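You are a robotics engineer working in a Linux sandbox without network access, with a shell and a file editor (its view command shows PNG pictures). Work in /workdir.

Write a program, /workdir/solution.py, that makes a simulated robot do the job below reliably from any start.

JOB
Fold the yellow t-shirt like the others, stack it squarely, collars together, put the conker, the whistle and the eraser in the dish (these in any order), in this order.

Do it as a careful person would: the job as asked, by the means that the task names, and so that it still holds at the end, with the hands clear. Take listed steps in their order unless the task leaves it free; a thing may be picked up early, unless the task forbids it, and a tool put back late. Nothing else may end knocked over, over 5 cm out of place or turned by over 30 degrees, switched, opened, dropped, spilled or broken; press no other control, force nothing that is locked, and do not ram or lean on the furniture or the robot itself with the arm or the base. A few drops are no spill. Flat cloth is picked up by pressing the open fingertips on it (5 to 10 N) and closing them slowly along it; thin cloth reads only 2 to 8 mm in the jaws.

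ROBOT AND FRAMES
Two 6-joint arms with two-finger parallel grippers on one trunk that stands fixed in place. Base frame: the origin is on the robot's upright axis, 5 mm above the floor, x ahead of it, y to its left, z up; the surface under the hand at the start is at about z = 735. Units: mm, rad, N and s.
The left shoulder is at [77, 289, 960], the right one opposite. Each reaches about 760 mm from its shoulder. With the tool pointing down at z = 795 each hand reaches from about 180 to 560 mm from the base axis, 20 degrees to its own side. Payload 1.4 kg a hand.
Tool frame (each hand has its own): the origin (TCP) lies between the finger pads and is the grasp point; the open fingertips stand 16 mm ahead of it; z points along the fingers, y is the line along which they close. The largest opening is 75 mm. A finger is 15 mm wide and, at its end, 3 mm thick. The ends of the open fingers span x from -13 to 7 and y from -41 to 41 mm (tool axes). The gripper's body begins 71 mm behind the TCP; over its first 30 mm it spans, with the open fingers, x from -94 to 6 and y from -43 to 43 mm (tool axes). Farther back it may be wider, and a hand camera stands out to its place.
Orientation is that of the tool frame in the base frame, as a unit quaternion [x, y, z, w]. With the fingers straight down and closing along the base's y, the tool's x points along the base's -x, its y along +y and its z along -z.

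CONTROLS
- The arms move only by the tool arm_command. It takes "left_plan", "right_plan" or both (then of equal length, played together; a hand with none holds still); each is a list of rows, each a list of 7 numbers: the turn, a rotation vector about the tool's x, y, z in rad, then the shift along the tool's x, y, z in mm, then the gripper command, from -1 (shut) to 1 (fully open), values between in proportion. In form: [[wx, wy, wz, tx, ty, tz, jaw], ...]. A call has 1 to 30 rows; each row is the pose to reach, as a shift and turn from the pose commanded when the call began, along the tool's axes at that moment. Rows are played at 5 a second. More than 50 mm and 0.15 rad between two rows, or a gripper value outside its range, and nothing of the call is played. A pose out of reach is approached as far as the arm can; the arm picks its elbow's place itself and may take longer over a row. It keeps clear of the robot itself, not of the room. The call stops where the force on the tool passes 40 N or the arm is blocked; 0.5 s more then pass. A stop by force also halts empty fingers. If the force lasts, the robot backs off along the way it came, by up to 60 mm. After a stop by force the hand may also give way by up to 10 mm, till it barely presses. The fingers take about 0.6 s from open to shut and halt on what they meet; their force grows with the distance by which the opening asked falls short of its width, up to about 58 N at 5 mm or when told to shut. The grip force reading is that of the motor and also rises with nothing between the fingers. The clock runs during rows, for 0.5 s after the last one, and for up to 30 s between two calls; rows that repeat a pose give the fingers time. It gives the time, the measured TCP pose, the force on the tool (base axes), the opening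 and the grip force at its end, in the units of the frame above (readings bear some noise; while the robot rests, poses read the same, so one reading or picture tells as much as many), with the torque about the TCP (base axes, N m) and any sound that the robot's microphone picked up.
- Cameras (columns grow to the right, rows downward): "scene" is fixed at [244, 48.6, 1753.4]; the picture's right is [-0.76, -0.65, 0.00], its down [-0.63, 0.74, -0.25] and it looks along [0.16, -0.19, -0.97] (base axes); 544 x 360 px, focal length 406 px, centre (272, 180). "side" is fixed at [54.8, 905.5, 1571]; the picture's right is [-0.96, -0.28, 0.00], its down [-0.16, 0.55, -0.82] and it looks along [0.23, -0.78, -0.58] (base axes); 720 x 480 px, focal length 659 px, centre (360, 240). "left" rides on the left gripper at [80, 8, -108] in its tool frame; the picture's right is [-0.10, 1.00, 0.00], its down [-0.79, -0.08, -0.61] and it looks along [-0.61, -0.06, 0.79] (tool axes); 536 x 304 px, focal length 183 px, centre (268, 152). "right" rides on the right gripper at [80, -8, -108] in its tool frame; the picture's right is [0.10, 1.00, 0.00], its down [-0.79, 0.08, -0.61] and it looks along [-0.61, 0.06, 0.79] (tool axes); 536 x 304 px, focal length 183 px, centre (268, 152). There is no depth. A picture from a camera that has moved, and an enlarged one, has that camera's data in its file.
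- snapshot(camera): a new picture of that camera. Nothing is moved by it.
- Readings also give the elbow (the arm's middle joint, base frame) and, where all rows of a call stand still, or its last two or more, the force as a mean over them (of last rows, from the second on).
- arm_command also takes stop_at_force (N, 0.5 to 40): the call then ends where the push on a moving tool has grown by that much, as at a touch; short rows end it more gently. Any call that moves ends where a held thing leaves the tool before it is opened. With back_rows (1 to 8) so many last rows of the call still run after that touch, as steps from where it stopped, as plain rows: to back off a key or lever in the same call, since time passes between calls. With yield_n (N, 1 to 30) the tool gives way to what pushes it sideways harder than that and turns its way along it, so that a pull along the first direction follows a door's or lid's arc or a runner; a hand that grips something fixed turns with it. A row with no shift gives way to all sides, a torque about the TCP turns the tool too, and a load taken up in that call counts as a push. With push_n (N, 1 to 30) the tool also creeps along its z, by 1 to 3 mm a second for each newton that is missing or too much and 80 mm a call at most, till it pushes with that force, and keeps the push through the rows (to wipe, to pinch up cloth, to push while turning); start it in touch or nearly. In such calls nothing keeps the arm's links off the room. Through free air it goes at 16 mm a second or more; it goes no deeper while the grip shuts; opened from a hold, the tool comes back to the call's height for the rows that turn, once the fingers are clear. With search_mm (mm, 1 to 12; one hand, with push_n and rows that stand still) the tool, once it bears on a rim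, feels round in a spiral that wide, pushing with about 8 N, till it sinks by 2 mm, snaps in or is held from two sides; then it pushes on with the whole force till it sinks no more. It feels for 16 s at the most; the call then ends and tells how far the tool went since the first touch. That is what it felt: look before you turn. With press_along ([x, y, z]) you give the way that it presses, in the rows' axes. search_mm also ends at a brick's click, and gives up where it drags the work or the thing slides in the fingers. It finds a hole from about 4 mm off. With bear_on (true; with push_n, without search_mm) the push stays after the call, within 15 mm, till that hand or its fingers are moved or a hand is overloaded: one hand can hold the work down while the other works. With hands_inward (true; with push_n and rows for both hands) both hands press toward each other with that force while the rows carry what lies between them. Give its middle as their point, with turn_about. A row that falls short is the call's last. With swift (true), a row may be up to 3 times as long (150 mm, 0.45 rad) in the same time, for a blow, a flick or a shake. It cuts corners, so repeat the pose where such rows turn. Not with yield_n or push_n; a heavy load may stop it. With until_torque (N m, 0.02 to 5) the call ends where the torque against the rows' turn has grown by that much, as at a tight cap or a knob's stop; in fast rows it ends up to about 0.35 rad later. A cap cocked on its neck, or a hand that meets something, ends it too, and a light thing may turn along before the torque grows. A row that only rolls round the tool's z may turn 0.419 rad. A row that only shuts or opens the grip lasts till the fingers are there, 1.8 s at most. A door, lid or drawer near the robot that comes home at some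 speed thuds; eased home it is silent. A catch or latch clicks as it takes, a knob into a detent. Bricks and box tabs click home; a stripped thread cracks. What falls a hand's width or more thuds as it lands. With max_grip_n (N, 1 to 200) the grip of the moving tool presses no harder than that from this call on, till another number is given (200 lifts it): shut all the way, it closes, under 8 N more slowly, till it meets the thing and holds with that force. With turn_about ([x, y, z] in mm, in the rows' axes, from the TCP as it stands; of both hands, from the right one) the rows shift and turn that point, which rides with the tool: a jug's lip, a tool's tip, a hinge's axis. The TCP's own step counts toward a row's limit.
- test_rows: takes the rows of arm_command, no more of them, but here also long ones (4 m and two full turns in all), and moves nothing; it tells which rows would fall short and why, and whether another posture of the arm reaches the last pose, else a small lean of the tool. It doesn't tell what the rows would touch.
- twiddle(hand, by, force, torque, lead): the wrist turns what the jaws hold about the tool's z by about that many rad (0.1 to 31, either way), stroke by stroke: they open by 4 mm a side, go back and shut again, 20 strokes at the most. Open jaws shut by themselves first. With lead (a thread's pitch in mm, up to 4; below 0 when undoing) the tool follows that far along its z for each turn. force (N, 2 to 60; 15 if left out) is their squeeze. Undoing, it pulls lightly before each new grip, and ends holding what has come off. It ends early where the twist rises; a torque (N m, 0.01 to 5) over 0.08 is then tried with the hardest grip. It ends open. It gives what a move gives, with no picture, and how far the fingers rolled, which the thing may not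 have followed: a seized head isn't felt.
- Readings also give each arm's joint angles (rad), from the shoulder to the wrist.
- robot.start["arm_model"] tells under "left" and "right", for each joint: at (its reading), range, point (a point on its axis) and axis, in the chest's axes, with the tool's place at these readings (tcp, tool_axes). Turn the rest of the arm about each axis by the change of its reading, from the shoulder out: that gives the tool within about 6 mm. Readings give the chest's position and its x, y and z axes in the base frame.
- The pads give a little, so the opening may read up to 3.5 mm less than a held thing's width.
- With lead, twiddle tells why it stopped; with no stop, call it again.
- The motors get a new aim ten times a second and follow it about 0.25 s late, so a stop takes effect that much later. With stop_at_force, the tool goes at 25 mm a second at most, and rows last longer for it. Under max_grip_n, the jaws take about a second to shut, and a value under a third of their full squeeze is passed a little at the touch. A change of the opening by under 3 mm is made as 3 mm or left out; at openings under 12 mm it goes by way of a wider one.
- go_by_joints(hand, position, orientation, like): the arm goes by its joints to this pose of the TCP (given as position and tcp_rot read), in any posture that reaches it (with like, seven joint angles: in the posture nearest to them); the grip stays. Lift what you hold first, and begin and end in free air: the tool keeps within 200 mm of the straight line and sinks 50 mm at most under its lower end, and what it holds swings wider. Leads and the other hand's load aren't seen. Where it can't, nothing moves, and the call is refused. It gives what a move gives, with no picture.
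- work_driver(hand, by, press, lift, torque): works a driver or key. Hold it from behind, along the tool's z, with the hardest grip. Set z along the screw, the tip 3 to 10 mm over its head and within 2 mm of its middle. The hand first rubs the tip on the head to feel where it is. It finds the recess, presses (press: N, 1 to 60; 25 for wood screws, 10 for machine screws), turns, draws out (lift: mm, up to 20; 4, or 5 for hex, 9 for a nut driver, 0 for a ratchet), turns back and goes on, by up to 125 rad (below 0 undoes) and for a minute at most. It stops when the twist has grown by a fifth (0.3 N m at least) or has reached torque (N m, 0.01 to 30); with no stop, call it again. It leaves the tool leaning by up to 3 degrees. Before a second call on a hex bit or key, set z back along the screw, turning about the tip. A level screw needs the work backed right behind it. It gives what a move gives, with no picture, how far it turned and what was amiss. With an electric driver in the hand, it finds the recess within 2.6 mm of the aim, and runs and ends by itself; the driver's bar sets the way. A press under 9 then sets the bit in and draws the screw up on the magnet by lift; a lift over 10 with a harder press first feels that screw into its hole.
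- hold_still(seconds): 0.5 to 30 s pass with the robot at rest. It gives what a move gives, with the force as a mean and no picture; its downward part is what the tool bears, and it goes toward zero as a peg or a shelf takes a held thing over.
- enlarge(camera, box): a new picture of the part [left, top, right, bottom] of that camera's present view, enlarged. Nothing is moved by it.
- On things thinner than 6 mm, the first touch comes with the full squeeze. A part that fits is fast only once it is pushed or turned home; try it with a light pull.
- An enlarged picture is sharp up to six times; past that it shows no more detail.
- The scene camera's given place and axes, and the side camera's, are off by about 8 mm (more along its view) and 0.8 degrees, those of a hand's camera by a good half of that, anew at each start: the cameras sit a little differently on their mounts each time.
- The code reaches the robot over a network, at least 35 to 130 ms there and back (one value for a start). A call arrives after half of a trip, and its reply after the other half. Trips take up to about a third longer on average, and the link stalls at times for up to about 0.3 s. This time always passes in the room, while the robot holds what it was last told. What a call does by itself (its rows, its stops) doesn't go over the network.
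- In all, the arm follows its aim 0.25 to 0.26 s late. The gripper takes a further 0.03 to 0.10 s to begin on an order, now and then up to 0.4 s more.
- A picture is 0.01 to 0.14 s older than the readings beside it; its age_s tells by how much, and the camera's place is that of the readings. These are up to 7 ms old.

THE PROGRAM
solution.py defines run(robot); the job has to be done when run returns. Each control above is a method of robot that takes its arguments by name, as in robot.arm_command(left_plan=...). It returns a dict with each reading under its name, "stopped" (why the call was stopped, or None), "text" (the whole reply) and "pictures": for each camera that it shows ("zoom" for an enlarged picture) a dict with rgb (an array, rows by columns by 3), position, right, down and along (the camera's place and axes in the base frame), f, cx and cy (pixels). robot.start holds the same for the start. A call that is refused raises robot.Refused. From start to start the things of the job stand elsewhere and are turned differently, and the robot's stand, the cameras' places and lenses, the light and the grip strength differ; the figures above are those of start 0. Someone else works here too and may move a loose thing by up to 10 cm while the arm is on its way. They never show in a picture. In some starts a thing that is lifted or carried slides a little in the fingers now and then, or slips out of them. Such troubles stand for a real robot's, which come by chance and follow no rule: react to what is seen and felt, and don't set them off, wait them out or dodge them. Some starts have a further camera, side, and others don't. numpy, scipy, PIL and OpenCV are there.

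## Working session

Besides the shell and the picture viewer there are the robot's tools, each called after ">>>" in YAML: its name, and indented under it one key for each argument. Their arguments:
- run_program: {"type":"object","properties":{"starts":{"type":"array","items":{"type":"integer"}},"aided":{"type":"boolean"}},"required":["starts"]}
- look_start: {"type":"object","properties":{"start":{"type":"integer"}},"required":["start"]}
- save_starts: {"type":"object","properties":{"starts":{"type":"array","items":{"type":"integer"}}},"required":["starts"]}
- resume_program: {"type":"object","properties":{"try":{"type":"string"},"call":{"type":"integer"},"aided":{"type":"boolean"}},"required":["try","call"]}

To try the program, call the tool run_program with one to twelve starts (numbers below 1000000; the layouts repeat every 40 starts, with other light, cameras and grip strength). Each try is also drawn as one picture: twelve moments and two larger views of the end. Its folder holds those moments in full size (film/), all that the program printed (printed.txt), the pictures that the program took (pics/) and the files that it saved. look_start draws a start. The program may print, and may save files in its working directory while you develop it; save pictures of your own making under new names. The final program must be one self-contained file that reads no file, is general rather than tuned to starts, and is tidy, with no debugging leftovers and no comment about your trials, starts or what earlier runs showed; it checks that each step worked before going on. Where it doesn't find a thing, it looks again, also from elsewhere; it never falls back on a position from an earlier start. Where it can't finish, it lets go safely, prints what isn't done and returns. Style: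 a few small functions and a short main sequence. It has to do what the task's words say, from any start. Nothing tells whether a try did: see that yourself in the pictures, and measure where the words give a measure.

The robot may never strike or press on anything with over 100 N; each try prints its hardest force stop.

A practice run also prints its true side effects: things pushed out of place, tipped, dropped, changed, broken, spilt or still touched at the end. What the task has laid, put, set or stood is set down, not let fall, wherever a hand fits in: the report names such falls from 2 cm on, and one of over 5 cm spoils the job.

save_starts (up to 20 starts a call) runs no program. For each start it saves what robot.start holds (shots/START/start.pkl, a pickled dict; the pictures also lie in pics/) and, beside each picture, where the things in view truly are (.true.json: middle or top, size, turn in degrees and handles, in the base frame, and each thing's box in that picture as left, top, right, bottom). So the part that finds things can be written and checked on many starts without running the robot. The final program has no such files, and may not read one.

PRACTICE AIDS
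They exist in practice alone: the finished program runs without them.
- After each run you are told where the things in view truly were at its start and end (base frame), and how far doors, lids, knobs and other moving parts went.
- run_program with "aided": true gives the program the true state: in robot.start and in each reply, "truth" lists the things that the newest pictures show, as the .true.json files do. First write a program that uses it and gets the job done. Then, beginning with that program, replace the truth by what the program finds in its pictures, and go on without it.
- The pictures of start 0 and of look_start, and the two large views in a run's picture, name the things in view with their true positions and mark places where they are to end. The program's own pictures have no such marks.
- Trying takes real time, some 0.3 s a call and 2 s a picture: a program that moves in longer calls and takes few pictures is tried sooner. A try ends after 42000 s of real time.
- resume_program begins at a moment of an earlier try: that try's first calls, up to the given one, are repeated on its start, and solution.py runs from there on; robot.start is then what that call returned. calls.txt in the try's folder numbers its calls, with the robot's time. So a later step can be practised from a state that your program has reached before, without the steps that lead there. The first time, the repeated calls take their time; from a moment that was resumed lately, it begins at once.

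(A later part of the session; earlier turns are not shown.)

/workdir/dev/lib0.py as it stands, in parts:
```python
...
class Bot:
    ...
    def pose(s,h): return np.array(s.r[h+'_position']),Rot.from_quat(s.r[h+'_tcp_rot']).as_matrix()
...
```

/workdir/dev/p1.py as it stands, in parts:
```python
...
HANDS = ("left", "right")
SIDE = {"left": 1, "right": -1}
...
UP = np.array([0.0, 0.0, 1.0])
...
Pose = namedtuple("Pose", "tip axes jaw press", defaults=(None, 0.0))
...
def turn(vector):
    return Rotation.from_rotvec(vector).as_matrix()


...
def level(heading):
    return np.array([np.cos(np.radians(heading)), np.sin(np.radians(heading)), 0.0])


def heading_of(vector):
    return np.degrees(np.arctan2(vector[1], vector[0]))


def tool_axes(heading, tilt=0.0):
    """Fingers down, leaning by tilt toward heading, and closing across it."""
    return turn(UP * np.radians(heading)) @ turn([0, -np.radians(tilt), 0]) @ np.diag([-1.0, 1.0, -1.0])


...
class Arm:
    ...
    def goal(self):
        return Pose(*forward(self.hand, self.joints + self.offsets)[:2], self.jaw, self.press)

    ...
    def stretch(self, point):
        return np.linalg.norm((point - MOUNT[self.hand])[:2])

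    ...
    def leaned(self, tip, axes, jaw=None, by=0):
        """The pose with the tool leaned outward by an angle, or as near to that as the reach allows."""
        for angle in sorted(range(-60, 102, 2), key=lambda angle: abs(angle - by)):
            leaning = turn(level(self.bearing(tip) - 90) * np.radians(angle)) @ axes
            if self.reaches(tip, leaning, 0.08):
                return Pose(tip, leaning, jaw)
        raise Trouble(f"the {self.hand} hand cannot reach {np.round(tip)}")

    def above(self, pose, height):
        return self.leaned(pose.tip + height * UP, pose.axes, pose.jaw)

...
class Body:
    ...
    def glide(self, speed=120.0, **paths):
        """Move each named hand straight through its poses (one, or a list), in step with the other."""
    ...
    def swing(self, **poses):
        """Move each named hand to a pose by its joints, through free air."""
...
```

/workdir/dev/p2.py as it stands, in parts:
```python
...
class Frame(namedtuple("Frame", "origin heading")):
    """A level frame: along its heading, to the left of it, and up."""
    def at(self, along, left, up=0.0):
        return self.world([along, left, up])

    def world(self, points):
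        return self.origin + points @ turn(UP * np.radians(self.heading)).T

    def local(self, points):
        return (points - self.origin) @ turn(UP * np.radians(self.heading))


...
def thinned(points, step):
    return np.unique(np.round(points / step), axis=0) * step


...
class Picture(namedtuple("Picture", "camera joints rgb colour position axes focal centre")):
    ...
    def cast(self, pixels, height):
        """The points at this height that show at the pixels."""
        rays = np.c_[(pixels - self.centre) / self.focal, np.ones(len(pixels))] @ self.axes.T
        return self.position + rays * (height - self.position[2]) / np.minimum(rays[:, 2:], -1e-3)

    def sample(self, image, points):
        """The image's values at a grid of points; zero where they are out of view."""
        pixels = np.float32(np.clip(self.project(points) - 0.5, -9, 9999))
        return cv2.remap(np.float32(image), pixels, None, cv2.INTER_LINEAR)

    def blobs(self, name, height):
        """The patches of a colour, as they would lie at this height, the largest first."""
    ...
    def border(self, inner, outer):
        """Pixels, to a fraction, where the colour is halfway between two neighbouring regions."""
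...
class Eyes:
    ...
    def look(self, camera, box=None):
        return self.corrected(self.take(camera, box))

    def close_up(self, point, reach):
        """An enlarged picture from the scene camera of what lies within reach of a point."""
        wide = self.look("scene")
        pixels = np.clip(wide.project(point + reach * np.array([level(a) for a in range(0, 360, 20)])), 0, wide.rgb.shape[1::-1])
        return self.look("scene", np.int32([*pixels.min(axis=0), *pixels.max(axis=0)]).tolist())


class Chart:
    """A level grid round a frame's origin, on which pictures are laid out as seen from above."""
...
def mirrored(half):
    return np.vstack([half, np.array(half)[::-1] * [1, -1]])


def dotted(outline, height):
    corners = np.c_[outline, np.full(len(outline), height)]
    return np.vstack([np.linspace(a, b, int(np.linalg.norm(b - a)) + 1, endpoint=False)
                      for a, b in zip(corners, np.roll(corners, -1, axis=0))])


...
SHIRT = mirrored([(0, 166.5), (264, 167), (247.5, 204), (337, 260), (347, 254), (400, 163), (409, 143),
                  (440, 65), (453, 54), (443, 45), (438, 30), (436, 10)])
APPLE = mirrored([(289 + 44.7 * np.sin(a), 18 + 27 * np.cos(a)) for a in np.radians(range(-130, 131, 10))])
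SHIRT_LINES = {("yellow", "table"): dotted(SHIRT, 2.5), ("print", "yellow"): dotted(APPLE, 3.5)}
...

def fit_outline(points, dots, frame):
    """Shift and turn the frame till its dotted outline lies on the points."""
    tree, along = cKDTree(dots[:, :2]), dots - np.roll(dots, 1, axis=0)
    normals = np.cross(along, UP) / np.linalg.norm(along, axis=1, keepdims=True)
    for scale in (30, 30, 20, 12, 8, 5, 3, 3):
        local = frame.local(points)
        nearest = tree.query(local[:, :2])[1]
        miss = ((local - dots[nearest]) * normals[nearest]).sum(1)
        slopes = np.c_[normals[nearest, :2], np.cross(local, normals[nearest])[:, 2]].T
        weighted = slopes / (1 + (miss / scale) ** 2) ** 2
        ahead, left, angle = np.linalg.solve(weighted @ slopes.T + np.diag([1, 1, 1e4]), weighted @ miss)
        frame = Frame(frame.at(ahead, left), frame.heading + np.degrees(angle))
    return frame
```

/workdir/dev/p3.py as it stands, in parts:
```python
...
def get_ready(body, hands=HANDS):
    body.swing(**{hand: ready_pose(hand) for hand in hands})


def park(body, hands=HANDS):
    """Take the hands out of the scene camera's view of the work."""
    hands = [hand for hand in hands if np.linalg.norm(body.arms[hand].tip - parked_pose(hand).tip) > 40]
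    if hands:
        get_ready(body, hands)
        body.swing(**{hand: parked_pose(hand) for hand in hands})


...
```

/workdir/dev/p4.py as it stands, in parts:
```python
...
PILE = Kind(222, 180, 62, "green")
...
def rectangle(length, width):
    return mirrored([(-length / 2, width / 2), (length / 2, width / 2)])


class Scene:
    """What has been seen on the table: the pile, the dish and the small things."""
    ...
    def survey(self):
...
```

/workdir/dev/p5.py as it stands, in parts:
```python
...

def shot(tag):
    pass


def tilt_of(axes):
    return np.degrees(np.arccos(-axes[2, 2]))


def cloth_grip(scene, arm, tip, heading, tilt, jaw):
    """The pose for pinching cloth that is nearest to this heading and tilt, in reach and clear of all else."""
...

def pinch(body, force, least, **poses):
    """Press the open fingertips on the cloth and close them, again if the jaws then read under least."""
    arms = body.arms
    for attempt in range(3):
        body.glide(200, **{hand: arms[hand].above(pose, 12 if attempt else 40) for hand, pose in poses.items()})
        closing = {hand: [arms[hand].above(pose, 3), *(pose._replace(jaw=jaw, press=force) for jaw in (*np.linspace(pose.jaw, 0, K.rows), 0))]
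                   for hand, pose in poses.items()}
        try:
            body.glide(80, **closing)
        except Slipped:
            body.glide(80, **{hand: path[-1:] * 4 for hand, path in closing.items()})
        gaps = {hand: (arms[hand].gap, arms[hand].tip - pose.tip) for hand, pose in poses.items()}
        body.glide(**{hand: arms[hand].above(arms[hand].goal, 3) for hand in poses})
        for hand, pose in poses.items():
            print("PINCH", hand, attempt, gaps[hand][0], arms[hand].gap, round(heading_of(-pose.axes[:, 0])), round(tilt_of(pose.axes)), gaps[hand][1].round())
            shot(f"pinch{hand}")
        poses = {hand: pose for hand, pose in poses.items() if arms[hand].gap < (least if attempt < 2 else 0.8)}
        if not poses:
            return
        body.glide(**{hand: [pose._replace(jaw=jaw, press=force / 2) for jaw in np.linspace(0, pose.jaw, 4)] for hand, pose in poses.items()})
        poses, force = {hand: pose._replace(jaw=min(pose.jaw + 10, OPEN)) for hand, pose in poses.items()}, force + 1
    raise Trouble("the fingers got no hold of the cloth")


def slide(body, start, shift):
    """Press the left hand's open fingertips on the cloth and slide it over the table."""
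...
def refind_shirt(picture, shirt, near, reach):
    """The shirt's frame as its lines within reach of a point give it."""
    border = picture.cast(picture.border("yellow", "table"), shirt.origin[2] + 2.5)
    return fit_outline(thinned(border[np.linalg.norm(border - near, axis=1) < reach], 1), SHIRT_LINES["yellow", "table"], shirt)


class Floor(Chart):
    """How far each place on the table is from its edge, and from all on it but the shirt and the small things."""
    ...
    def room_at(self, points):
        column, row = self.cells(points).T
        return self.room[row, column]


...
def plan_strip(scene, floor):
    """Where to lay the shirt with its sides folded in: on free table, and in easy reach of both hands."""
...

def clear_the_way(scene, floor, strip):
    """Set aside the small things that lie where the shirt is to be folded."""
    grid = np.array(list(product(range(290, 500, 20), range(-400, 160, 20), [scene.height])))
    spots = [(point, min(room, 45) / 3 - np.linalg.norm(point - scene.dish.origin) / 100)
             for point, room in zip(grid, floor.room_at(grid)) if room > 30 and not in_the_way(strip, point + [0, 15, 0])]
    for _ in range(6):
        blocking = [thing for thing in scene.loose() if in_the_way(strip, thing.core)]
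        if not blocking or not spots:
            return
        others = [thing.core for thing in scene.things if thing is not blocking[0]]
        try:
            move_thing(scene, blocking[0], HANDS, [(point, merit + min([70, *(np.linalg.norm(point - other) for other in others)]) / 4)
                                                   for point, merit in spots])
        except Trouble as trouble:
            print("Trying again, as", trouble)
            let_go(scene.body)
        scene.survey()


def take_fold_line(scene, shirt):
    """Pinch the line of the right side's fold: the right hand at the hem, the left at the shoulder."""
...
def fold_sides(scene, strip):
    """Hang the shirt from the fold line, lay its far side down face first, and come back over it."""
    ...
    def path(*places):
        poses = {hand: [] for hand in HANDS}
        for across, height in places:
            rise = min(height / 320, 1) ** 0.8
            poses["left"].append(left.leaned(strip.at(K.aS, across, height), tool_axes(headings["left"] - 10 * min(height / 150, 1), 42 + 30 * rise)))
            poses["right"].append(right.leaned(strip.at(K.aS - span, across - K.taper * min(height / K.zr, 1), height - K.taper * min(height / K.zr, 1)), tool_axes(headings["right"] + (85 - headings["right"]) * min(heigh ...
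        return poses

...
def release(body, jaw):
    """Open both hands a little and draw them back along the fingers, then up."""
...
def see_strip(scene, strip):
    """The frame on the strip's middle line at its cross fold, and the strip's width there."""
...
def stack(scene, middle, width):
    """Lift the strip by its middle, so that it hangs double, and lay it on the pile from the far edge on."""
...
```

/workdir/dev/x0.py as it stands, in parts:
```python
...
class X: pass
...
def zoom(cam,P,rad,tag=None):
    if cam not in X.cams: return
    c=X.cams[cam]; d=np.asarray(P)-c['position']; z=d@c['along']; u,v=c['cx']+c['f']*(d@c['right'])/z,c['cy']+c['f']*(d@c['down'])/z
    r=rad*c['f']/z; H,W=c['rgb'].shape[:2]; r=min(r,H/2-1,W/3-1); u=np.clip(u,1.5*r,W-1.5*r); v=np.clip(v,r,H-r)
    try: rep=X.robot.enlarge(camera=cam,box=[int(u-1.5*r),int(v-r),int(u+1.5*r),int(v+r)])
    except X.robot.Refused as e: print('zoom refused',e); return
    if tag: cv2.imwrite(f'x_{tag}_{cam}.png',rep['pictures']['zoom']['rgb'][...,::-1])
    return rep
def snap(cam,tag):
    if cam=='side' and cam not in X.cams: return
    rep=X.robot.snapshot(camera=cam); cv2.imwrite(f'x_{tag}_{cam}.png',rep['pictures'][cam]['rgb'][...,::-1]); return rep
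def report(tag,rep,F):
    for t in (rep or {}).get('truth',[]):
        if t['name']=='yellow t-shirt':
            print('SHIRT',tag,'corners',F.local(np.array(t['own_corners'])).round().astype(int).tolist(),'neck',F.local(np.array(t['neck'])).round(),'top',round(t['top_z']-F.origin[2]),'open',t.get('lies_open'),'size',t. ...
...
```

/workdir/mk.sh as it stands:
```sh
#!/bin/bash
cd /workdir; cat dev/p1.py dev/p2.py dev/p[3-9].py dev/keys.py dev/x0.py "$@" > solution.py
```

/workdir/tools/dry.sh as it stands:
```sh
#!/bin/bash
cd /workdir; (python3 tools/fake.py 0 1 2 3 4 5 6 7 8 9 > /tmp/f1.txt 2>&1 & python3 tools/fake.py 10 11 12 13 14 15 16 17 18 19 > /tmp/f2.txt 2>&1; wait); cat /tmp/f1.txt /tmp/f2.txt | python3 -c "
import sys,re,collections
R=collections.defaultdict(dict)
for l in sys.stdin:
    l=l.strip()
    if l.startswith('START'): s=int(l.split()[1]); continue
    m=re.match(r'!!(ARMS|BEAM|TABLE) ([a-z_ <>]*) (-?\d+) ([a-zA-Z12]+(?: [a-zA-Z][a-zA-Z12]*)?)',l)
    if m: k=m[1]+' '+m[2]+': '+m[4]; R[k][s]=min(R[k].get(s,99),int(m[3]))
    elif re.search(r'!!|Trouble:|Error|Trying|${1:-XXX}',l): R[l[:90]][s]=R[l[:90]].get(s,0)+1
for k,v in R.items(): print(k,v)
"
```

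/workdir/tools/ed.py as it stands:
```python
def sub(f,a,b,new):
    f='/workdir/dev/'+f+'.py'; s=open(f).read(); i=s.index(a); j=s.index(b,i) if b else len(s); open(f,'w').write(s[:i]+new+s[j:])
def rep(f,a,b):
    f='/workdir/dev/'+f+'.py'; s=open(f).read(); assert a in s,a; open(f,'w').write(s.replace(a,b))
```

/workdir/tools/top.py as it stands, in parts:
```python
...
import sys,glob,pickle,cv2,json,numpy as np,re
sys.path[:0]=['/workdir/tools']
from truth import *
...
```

View /workdir/view/a.png

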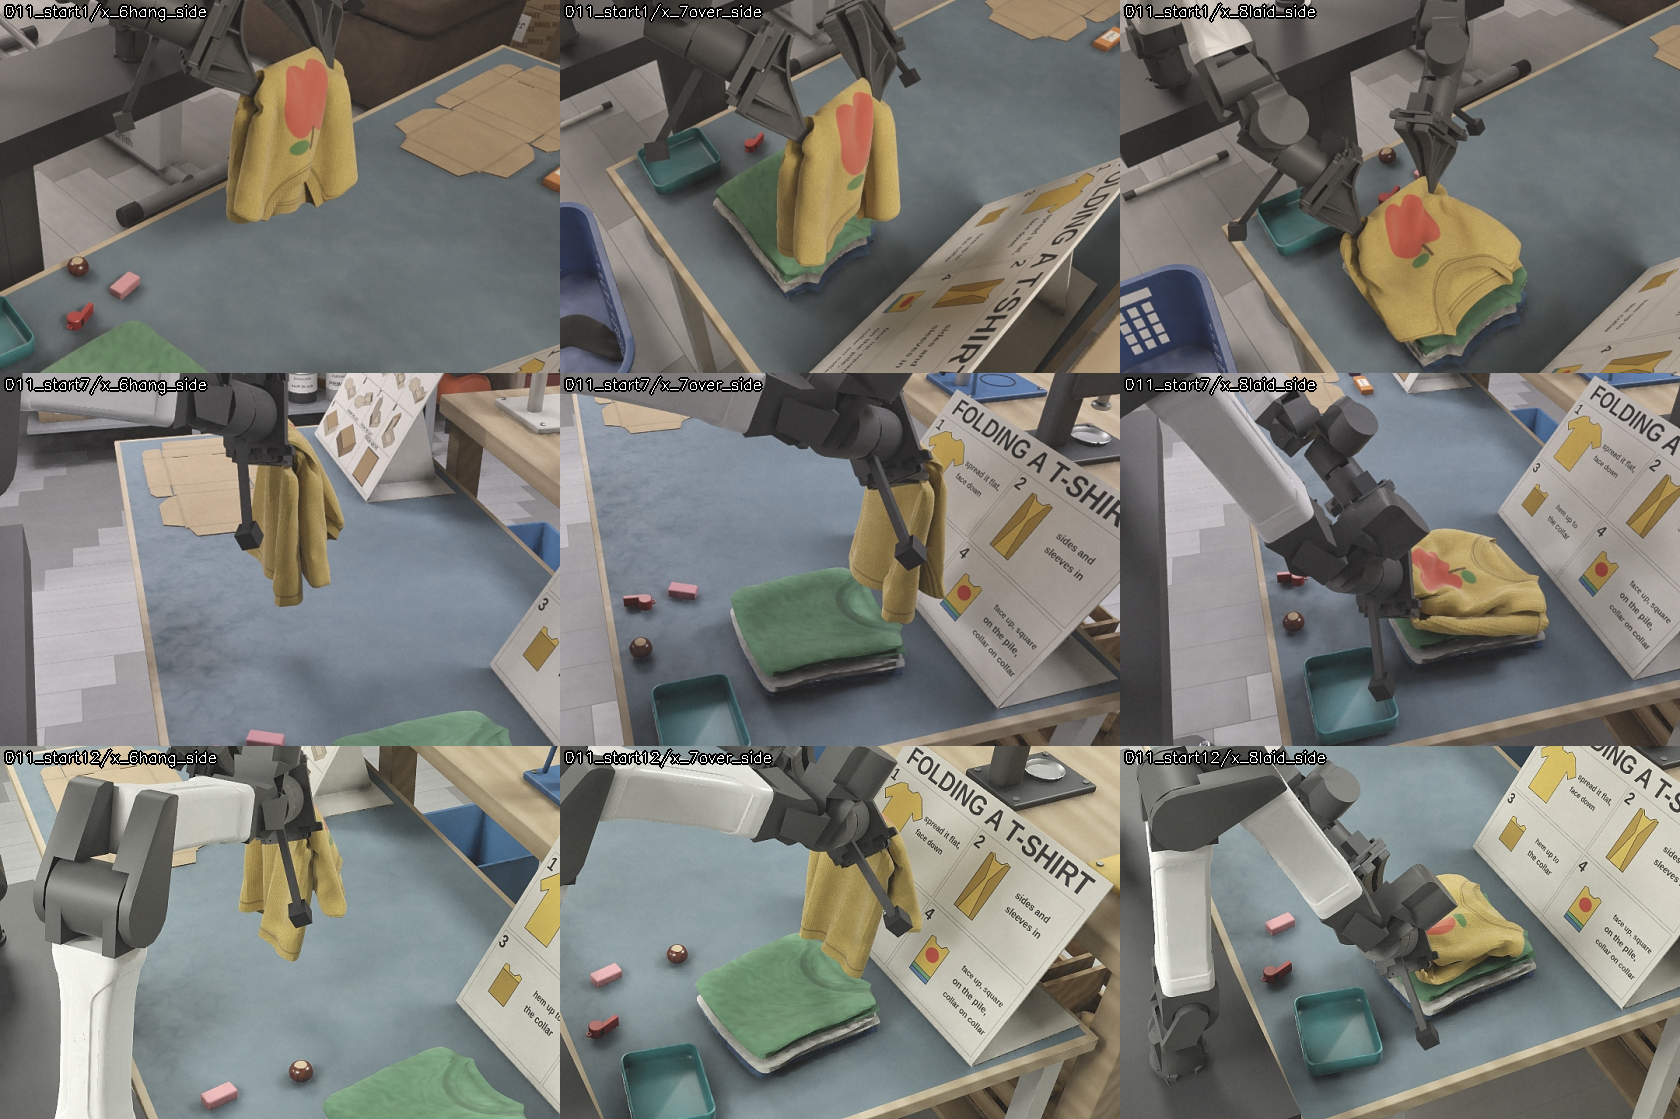

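```bash
cd /workdir && cat > dev/p6.py <<'E'


class J:
    ac = 218; b = 142; g = 50; F = 7; hang = 215; drag = 12
    bS = 97; gS = 62; out = 12; FS = 8; hr = 80; tr = 20
    bM = 97; inM = 16; gM = 60; FM = 8
    zr = 190; endS = 78; endM = 76; zend = 28; tight = 0; sp = 100; roll = 65; dz = 0


def covered(half, point):
    along, left, _ = half.local(point)
    return J.ac - 50 < along < 453 + 50 and abs(left) < 290


def plan_half(scene, floor):
    """Where to lay the shirt doubled, with its collar to the right: on free table, in easy reach of both hands."""
    body, options = scene.body, []
    footprint = np.array(list(product(range(J.ac, 490, 15), range(-100, 261, 20), [0])))
    for x, y, heading in product(range(440, 621, 10), range(-60, 241, 10), range(-100, -49, 10)):
        half = Frame(Frame(np.array([x, y, scene.height]), heading).at(-420, -J.bS), heading)
        last, first = half.at(J.ac, -J.b), half.at(445, -J.b)
        shortfalls = [2 * (body.right.stretch(half.at(420, J.bS)) - 595), body.right.stretch(last) - 620,
                      2 * (285 - last[0]), 2 * (285 - first[0]), body.left.stretch(half.at(J.ac, J.bM)) - 490]
        cost = (np.sum(np.maximum(shortfalls, 0) ** 2) / 40 + 4 * np.sum(floor.room_at(half.world(footprint)) == 0)
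                + 25 * sum(covered(half, thing.core) for thing in scene.things) + abs(heading + 80) / 10 - y / 100)
        options.append((cost, half))
    return min(options, key=lambda option: option[0])[1]


def bring_near(scene, shirt):
    body = scene.body
    for _ in range(3):
        too_far = body.right.stretch(shirt.at(J.ac, -J.b)) - 635
        if too_far < 0:
            break
        shift = (1.25 * too_far + 30) * level(-125)
        slide(body, shirt.at(170, -110, 2), shift)
        park(body)
        shirt = refind_shirt(scene.eyes.look("scene"), shirt._replace(origin=shirt.origin + 0.8 * shift), shirt.at(200, -100), 400)
        shot("slid")
    return shirt


def follow(body, speed, *pairs):
    body.glide(speed, **{hand: [poses[hand] for poses in pairs] for hand in HANDS})


def fold_across(scene, shirt, half):
    """Lift the shirt by its middle, so that it hangs double, and lay it down with the hem half underneath."""
    body = scene.body
    get_ready(body)
    grips = {hand: cloth_grip(scene, arm, shirt.at(J.ac, SIDE[hand] * J.b, 2), shirt.heading + 85, 15, J.g) for hand, arm in body.arms.items()}
    body.swing(**{hand: arm.above(grips[hand], 130) for hand, arm in body.arms.items()})
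    pinch(body, J.F, 0.8, **grips)

    def pair(frame, along, height, lean):
        poses = {}
        for hand, arm in body.arms.items():
            heading = heading_of(-grips[hand].axes[:, 0]) + frame.heading - shirt.heading
            poses[hand] = arm.leaned(frame.at(along, SIDE[hand] * J.b, height), tool_axes(max(heading, 70 if hand == "right" else -40)), by=lean)
        return poses

    start, end = shirt.at(J.ac, 0), half.at(450, 0)
    between = [Frame(start + part * (end - start), shirt.heading + part * (half.heading - shirt.heading)) for part in (0.25, 0.5, 0.75, 1)]
    last = pair(half, 450 - J.hang + 10 - J.drag, 10, 38)
    last["right"] = body.right.above(last["right"], max(tilt_of(last["right"].axes) - 40, 0) * 2.2)
    follow(body, 160, pair(shirt, J.ac, 110, 50), pair(shirt, J.ac, J.hang + 45, 65), *(pair(frame, 0, J.hang + 45, 65) for frame in between))
    shot("2hang")
    follow(body, 110, pair(half, 450, J.hang, 65), pair(half, 450 - J.hang + 80, 80, 55), last)
    print("HOLD", body.left.gap, body.right.gap)
    release(body, 25)


def doubled_outline():
    hem = 2 * J.ac - 8
    return dotted(mirrored([(J.ac, 167), *SHIRT[1:5], (398, 166), (hem, 166), (hem, 143 - (hem - 409) * 2.5), *SHIRT[7:12]]), 5)


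def see_half(picture, half):
    height = half.origin[2] + 6
    rim, apple = (thinned(picture.cast(picture.border(*colours), height), 1) for colours in SHIRT_LINES)
    rim, apple = rim[np.abs(half.local(rim)[:, 1]) < 180], apple[np.linalg.norm(apple - half.at(289, 0), axis=1) < 110]
    half = half._replace(origin=half.origin + (apple.mean(axis=0) - half.at(289, 0)) * [1, 1, 0])
    half = fit_outline(np.vstack([rim, apple, apple]), [doubled_outline(), dotted(APPLE, 5)], half)
    along, left, _ = half.local(rim).T
    line = along[(abs(left - J.bS) < 8) & (along > 150) & (along < 500)]
    return half, line.min(), line.max()


def fold_onto_pile(scene, half):
    body, left, right, pile = scene.body, scene.body.left, scene.body.right, scene.pile
    park(body)
    planned = half
    half, fold, edge = see_half(scene.eyes.close_up(half.at(335, 0), 260), half)
    print("HALF", planned.local(half.at(335, 0))[:2].round(), round(half.heading - planned.heading), round(fold), round(edge))
    shot("3half", half)
    get_ready(body)
    shoulder = edge + J.out - J.gS
    grips = {"right": cloth_grip(scene, right, half.at(shoulder + J.gS / 2, J.bS, 1), half.heading + 90, 30, J.gS),
             "left": cloth_grip(scene, left, half.at(fold + J.inM, J.bM, 3), half.heading, 25, J.gM)}
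    body.swing(**{hand: arm.above(grips[hand], 130) for hand, arm in body.arms.items()})
    pinch(body, J.FS, 2.5, sweeps={"right": -0.4 * J.gS * level(half.heading)}, **grips)
    span = np.linalg.norm(left.goal.tip - right.goal.tip) + J.tight
    near = J.inM - (453 - fold) / 2

    def pair(frame, height, roll, lean, skew=0):
        tip = frame.at(0, 0, height)
        roll = min(roll, np.interp(left.stretch(tip), [630, 735], [70, 0]))
        return {"left": left.leaned(tip, turn(level(frame.heading) * np.radians(-roll)) @ tool_axes(frame.heading, 25 * (1 - roll / 70))),
                "right": right.leaned(frame.at(span, skew, height + J.dz), tool_axes(frame.heading + J.hr, J.tr), by=lean)}

    def over(across, height):
        return pair(Frame(pile.at(near, across), pile.heading), PILE.height + height, J.roll, np.interp(height, [60, 340], [0, 50]), J.endS - J.endM)

    turning, top = J.endM + J.zend - J.zr, 345
    start, end = Frame(left.goal.tip * [1, 1, 0] + scene.height * UP, heading_of(right.goal.tip - left.goal.tip)), pile.at(near, turning + top - J.zr)
    between = [pair(Frame(start.origin + part * (end - start.origin), start.heading + part * (pile.heading - start.heading)), PILE.height + top + 10, J.roll * part, 50)
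               for part in (0, 0.25, 0.5, 0.75)]
    follow(body, 150, pair(start, 110, 0, 20), *between, over(turning + top - J.zr, top))
    shot("6hang")
    follow(body, J.sp, over(turning, J.zr))
    shot("7over")
    follow(body, J.sp, over(J.endM - 60, J.zend + 60), over(J.endM, J.zend))
    print("HOLD", left.gap, right.gap)
    shot("8laid")
    release(body, 25)
    scene.pile_height += 35
E
python3 - <<'E'
import sys; sys.path[:0]=['/workdir/tools']
from ed import *
sub('p2',"def fit_outline","    for scale in (30, 30",'''def fit_outline(points, outlines, frame):
    """Shift and turn the frame till its dotted outlines lie on the points."""
    dots, along = np.vstack(outlines), np.vstack([line - np.roll(line, 1, axis=0) for line in outlines])
    tree, normals = cKDTree(dots[:, :2]), np.cross(along, UP) / np.linalg.norm(along, axis=1, keepdims=True)
''')
rep('p5','SHIRT_LINES["yellow", "table"], shirt)','[SHIRT_LINES["yellow", "table"]], shirt)')
rep('p5',"def pinch(body, force, least, **poses):","def pinch(body, force, least, sweeps={}, **poses):")
rep('p5',"pose._replace(jaw=jaw, press=force) for jaw in (*np","Pose(pose.tip + sweeps.get(hand, 0) * (1 - jaw / pose.jaw), pose.axes, jaw, force) for jaw in (*np")
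rep('p5',"def clear_the_way(scene, floor, strip):","def clear_the_way(scene, floor, strip, in_the_way=in_the_way):")
rep('p5',"def shot(tag):","def shot(tag, frame=None):")
open('/workdir/dev/e8.py','w').write('''
OLD=dict(old=1,K=dict(bS=-92,bH=-68,zr=186,eff=-71,inset=14,g2=70,tl2=20,slack=-4,fold=228,back=17,run=200,hang=212))
VARIANTS={3:OLD,9:OLD,14:OLD,1:dict(zr=180),7:dict(tr=5,hr=70),8:dict(tight=10),12:dict(gM=45,zr=180),4:dict(zr=200)}
def shot(tag,frame=None):
    if X.fake: return
    if tag.startswith('pinch'): X.n+=1; snap(tag[5:],'p%d'%X.n)
    elif tag=='slid': snap('scene','0slid')
    elif tag=='1top': pass
    elif frame: report('half',zoom('scene',frame.at(335,0),290,tag),frame)
    else: zoom('side' if 'side' in X.cams else 'scene',(X.body.left.tip+X.body.right.tip)/2*[1,1,0]+[0,0,900],260,tag)
def top_view(scene):
    pic=X.eyes.close_up(scene.pile.at(0,0,70),230); ch=Chart(Frame(scene.pile.at(0,0,78),scene.pile.heading),160,150,1.0)
    im=np.uint8(pic.sample(pic.rgb,ch.points)).transpose(1,0,2)[::-1,::-1,::-1].copy()
    cv2.rectangle(im,(150-95,160-115),(150+95,160+115),(255,0,255),1); cv2.imwrite('x_top.png',im)
    L=scene.pile.local(next(pic.blobs('yellow',scene.height+72)).points); print('FINAL',L.min(0)[:2].round(),L.max(0)[:2].round(),np.ptp(L,axis=0)[:2].round())
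def experiment(body,eyes,shirt):
    X.n=0; V=VARIANTS.get(X.id,{})
    for k,v in V.items(): setattr(J,k,v)
    for k,v in V.get('K',{}).items(): setattr(K,k,v)
    print('OLD' if 'old' in V else V)
    if X.fake:
        global refind_shirt,see_half
        refind_shirt=lambda p,s,n,r:s; see_half=lambda p,h:(h,J.ac,432)
    scene=Scene(body,eyes,shirt.origin[2]); scene.survey(); floor=Floor(scene,shirt)
    if 'old' in V and not X.fake:
        strip=plan_strip(scene,floor); take_fold_line(scene,shirt); fold_sides(scene,strip); stack(scene,*see_strip(scene,strip))
    else:
        half=plan_half(scene,floor)
        print('PLAN',half.at(420,J.bS)[:2],half.heading,'rS',round(body.right.stretch(half.at(420,J.bS))),'last',half.at(J.ac,-J.b)[:2].round(),'blocking',sum(covered(half,t.core) for t in scene.things))
        clear_the_way(scene,floor,half,covered)
        fold_across(scene,bring_near(scene,shirt),half); fold_onto_pile(scene,half)
    park(body)
    if not X.fake:
        zoom('side',scene.pile.at(0,0,60),160,'9end'); report('end',zoom('scene',scene.pile.at(0,0,60),170,'9end'),scene.pile); top_view(scene)
''')
E
./mk.sh dev/e8.py; tools/dry.sh PLAN
```

```text
PLAN [520.  80.] -90 rS 597 last [281. 282.] blocking 0 {0: 1, 2: 1, 5: 1, 12: 1}
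PLAN [550.  50.] -90 rS 602 last [311. 252.] blocking 0 {1: 1}
ARMS fold_onto_pile follow: bodyA bodyA {1: 14, 3: 14, 4: 12, 6: 14, 7: 8, 8: 0, 9: 0, 10: 8, 11: 13, 12: 9, 15: 15, 19: 15}
PLAN [530.  60.] -90 rS 592 last [291. 262.] blocking 0 {3: 1, 7: 1, 18: 1}
PLAN [530.  70.] -90 rS 598 last [291. 272.] blocking 1 {4: 1}
PLAN [520. 100.] -90 rS 610 last [281. 302.] blocking 3 {6: 1}
PLAN [520.  80.] -90 rS 597 last [281. 282.] blocking 2 {8: 1}
PLAN [520.  90.] -90 rS 603 last [281. 292.] blocking 0 {9: 1, 16: 1}
!!REACH calibrate right [473.5 -71.8 864.6] [ 0.5  1.2  0.   0.4  1.5  1.6 -0.2] 513.49742 {10: 1}
PLAN [560.  20.] -80 rS 594 last [290. 177.] blocking 0 {10: 1}
ARMS fold_onto_pile release: bodyA bodyA {10: 8}
PLAN [520.  90.] -90 rS 603 last [281. 292.] blocking 1 {11: 1}
PLAN [530.  70.] -90 rS 598 last [291. 272.] blocking 0 {13: 1, 14: 1}
PLAN [530.  60.] -90 rS 592 last [291. 262.] blocking 3 {15: 1}
PLAN [560.  20.] -80 rS 594 last [290. 177.] blocking 2 {17: 1}
PLAN [520. 100.] -90 rS 610 last [281. 302.] blocking 2 {19: 1}
ARMS fold_onto_pile follow: fingers bodyA {19: 12}
```

```bash
cd /workdir && ls && ls dev tools runs | head -200 && wc -l dev/*.py
```

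```text
dev
mk.sh
pics
runs
shots
solution.py
start0
tools
view
dev:
e1.py
e2.py
e3.py
e4.py
e5.py
e6.py
e7.py
e8.py
keys.py
lib0.py
p1.py
p2.py
p3.py
p4.py
p5.py
p6.py
x0.py

runs:
002_start2
003_start0
004_start0
004_start4
004_start9
006_start129
006_start169
006_start209
006_start249
006_start289
006_start329
006_start369
006_start409
006_start449
006_start49
006_start89
006_start9
007_start0
007_start10
007_start11
007_start13
007_start18
007_start3
007_start7
007_start9
008_start129
008_start169
008_start209
008_start249
008_start289
008_start329
008_start369
008_start409
008_start449
008_start49
008_start89
008_start9
009_start0
009_start1
009_start10
009_start11
009_start12
009_start14
009_start18
009_start2
009_start4
009_start7
010_start0
010_start1
010_start12
010_start14
010_start19
010_start3
010_start4
010_start5
010_start6
010_start7
010_start8
010_start9
011_start0
011_start1
011_start12
011_start14
011_start19
011_start2
011_start3
011_start4
011_start5
011_start6
011_start7
011_start8

tools:
cal1.py
cal2.py
caps.py
col.py
coll.pkl
coll.py
coll2.py
dry.sh
ed.py
fake.py
lay.py
mont.py
ortho.py
stiff.py
sum.sh
t1.py
t2.py
t3.py
t4.py
t5.py
tcal.py
tmpl.py
top.py
trk.py
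truth.py
   22 dev/e1.py
   21 dev/e2.py
  109 dev/e3.py
   69 dev/e4.py
   45 dev/e5.py
   13 dev/e6.py
   29 dev/e7.py
   34 dev/e8.py
    4 dev/keys.py
  141 dev/lib0.py
  261 dev/p1.py
  287 dev/p2.py
   49 dev/p3.py
  185 dev/p4.py
  251 dev/p5.py
  127 dev/p6.py
   44 dev/x0.py
 1691 total
```

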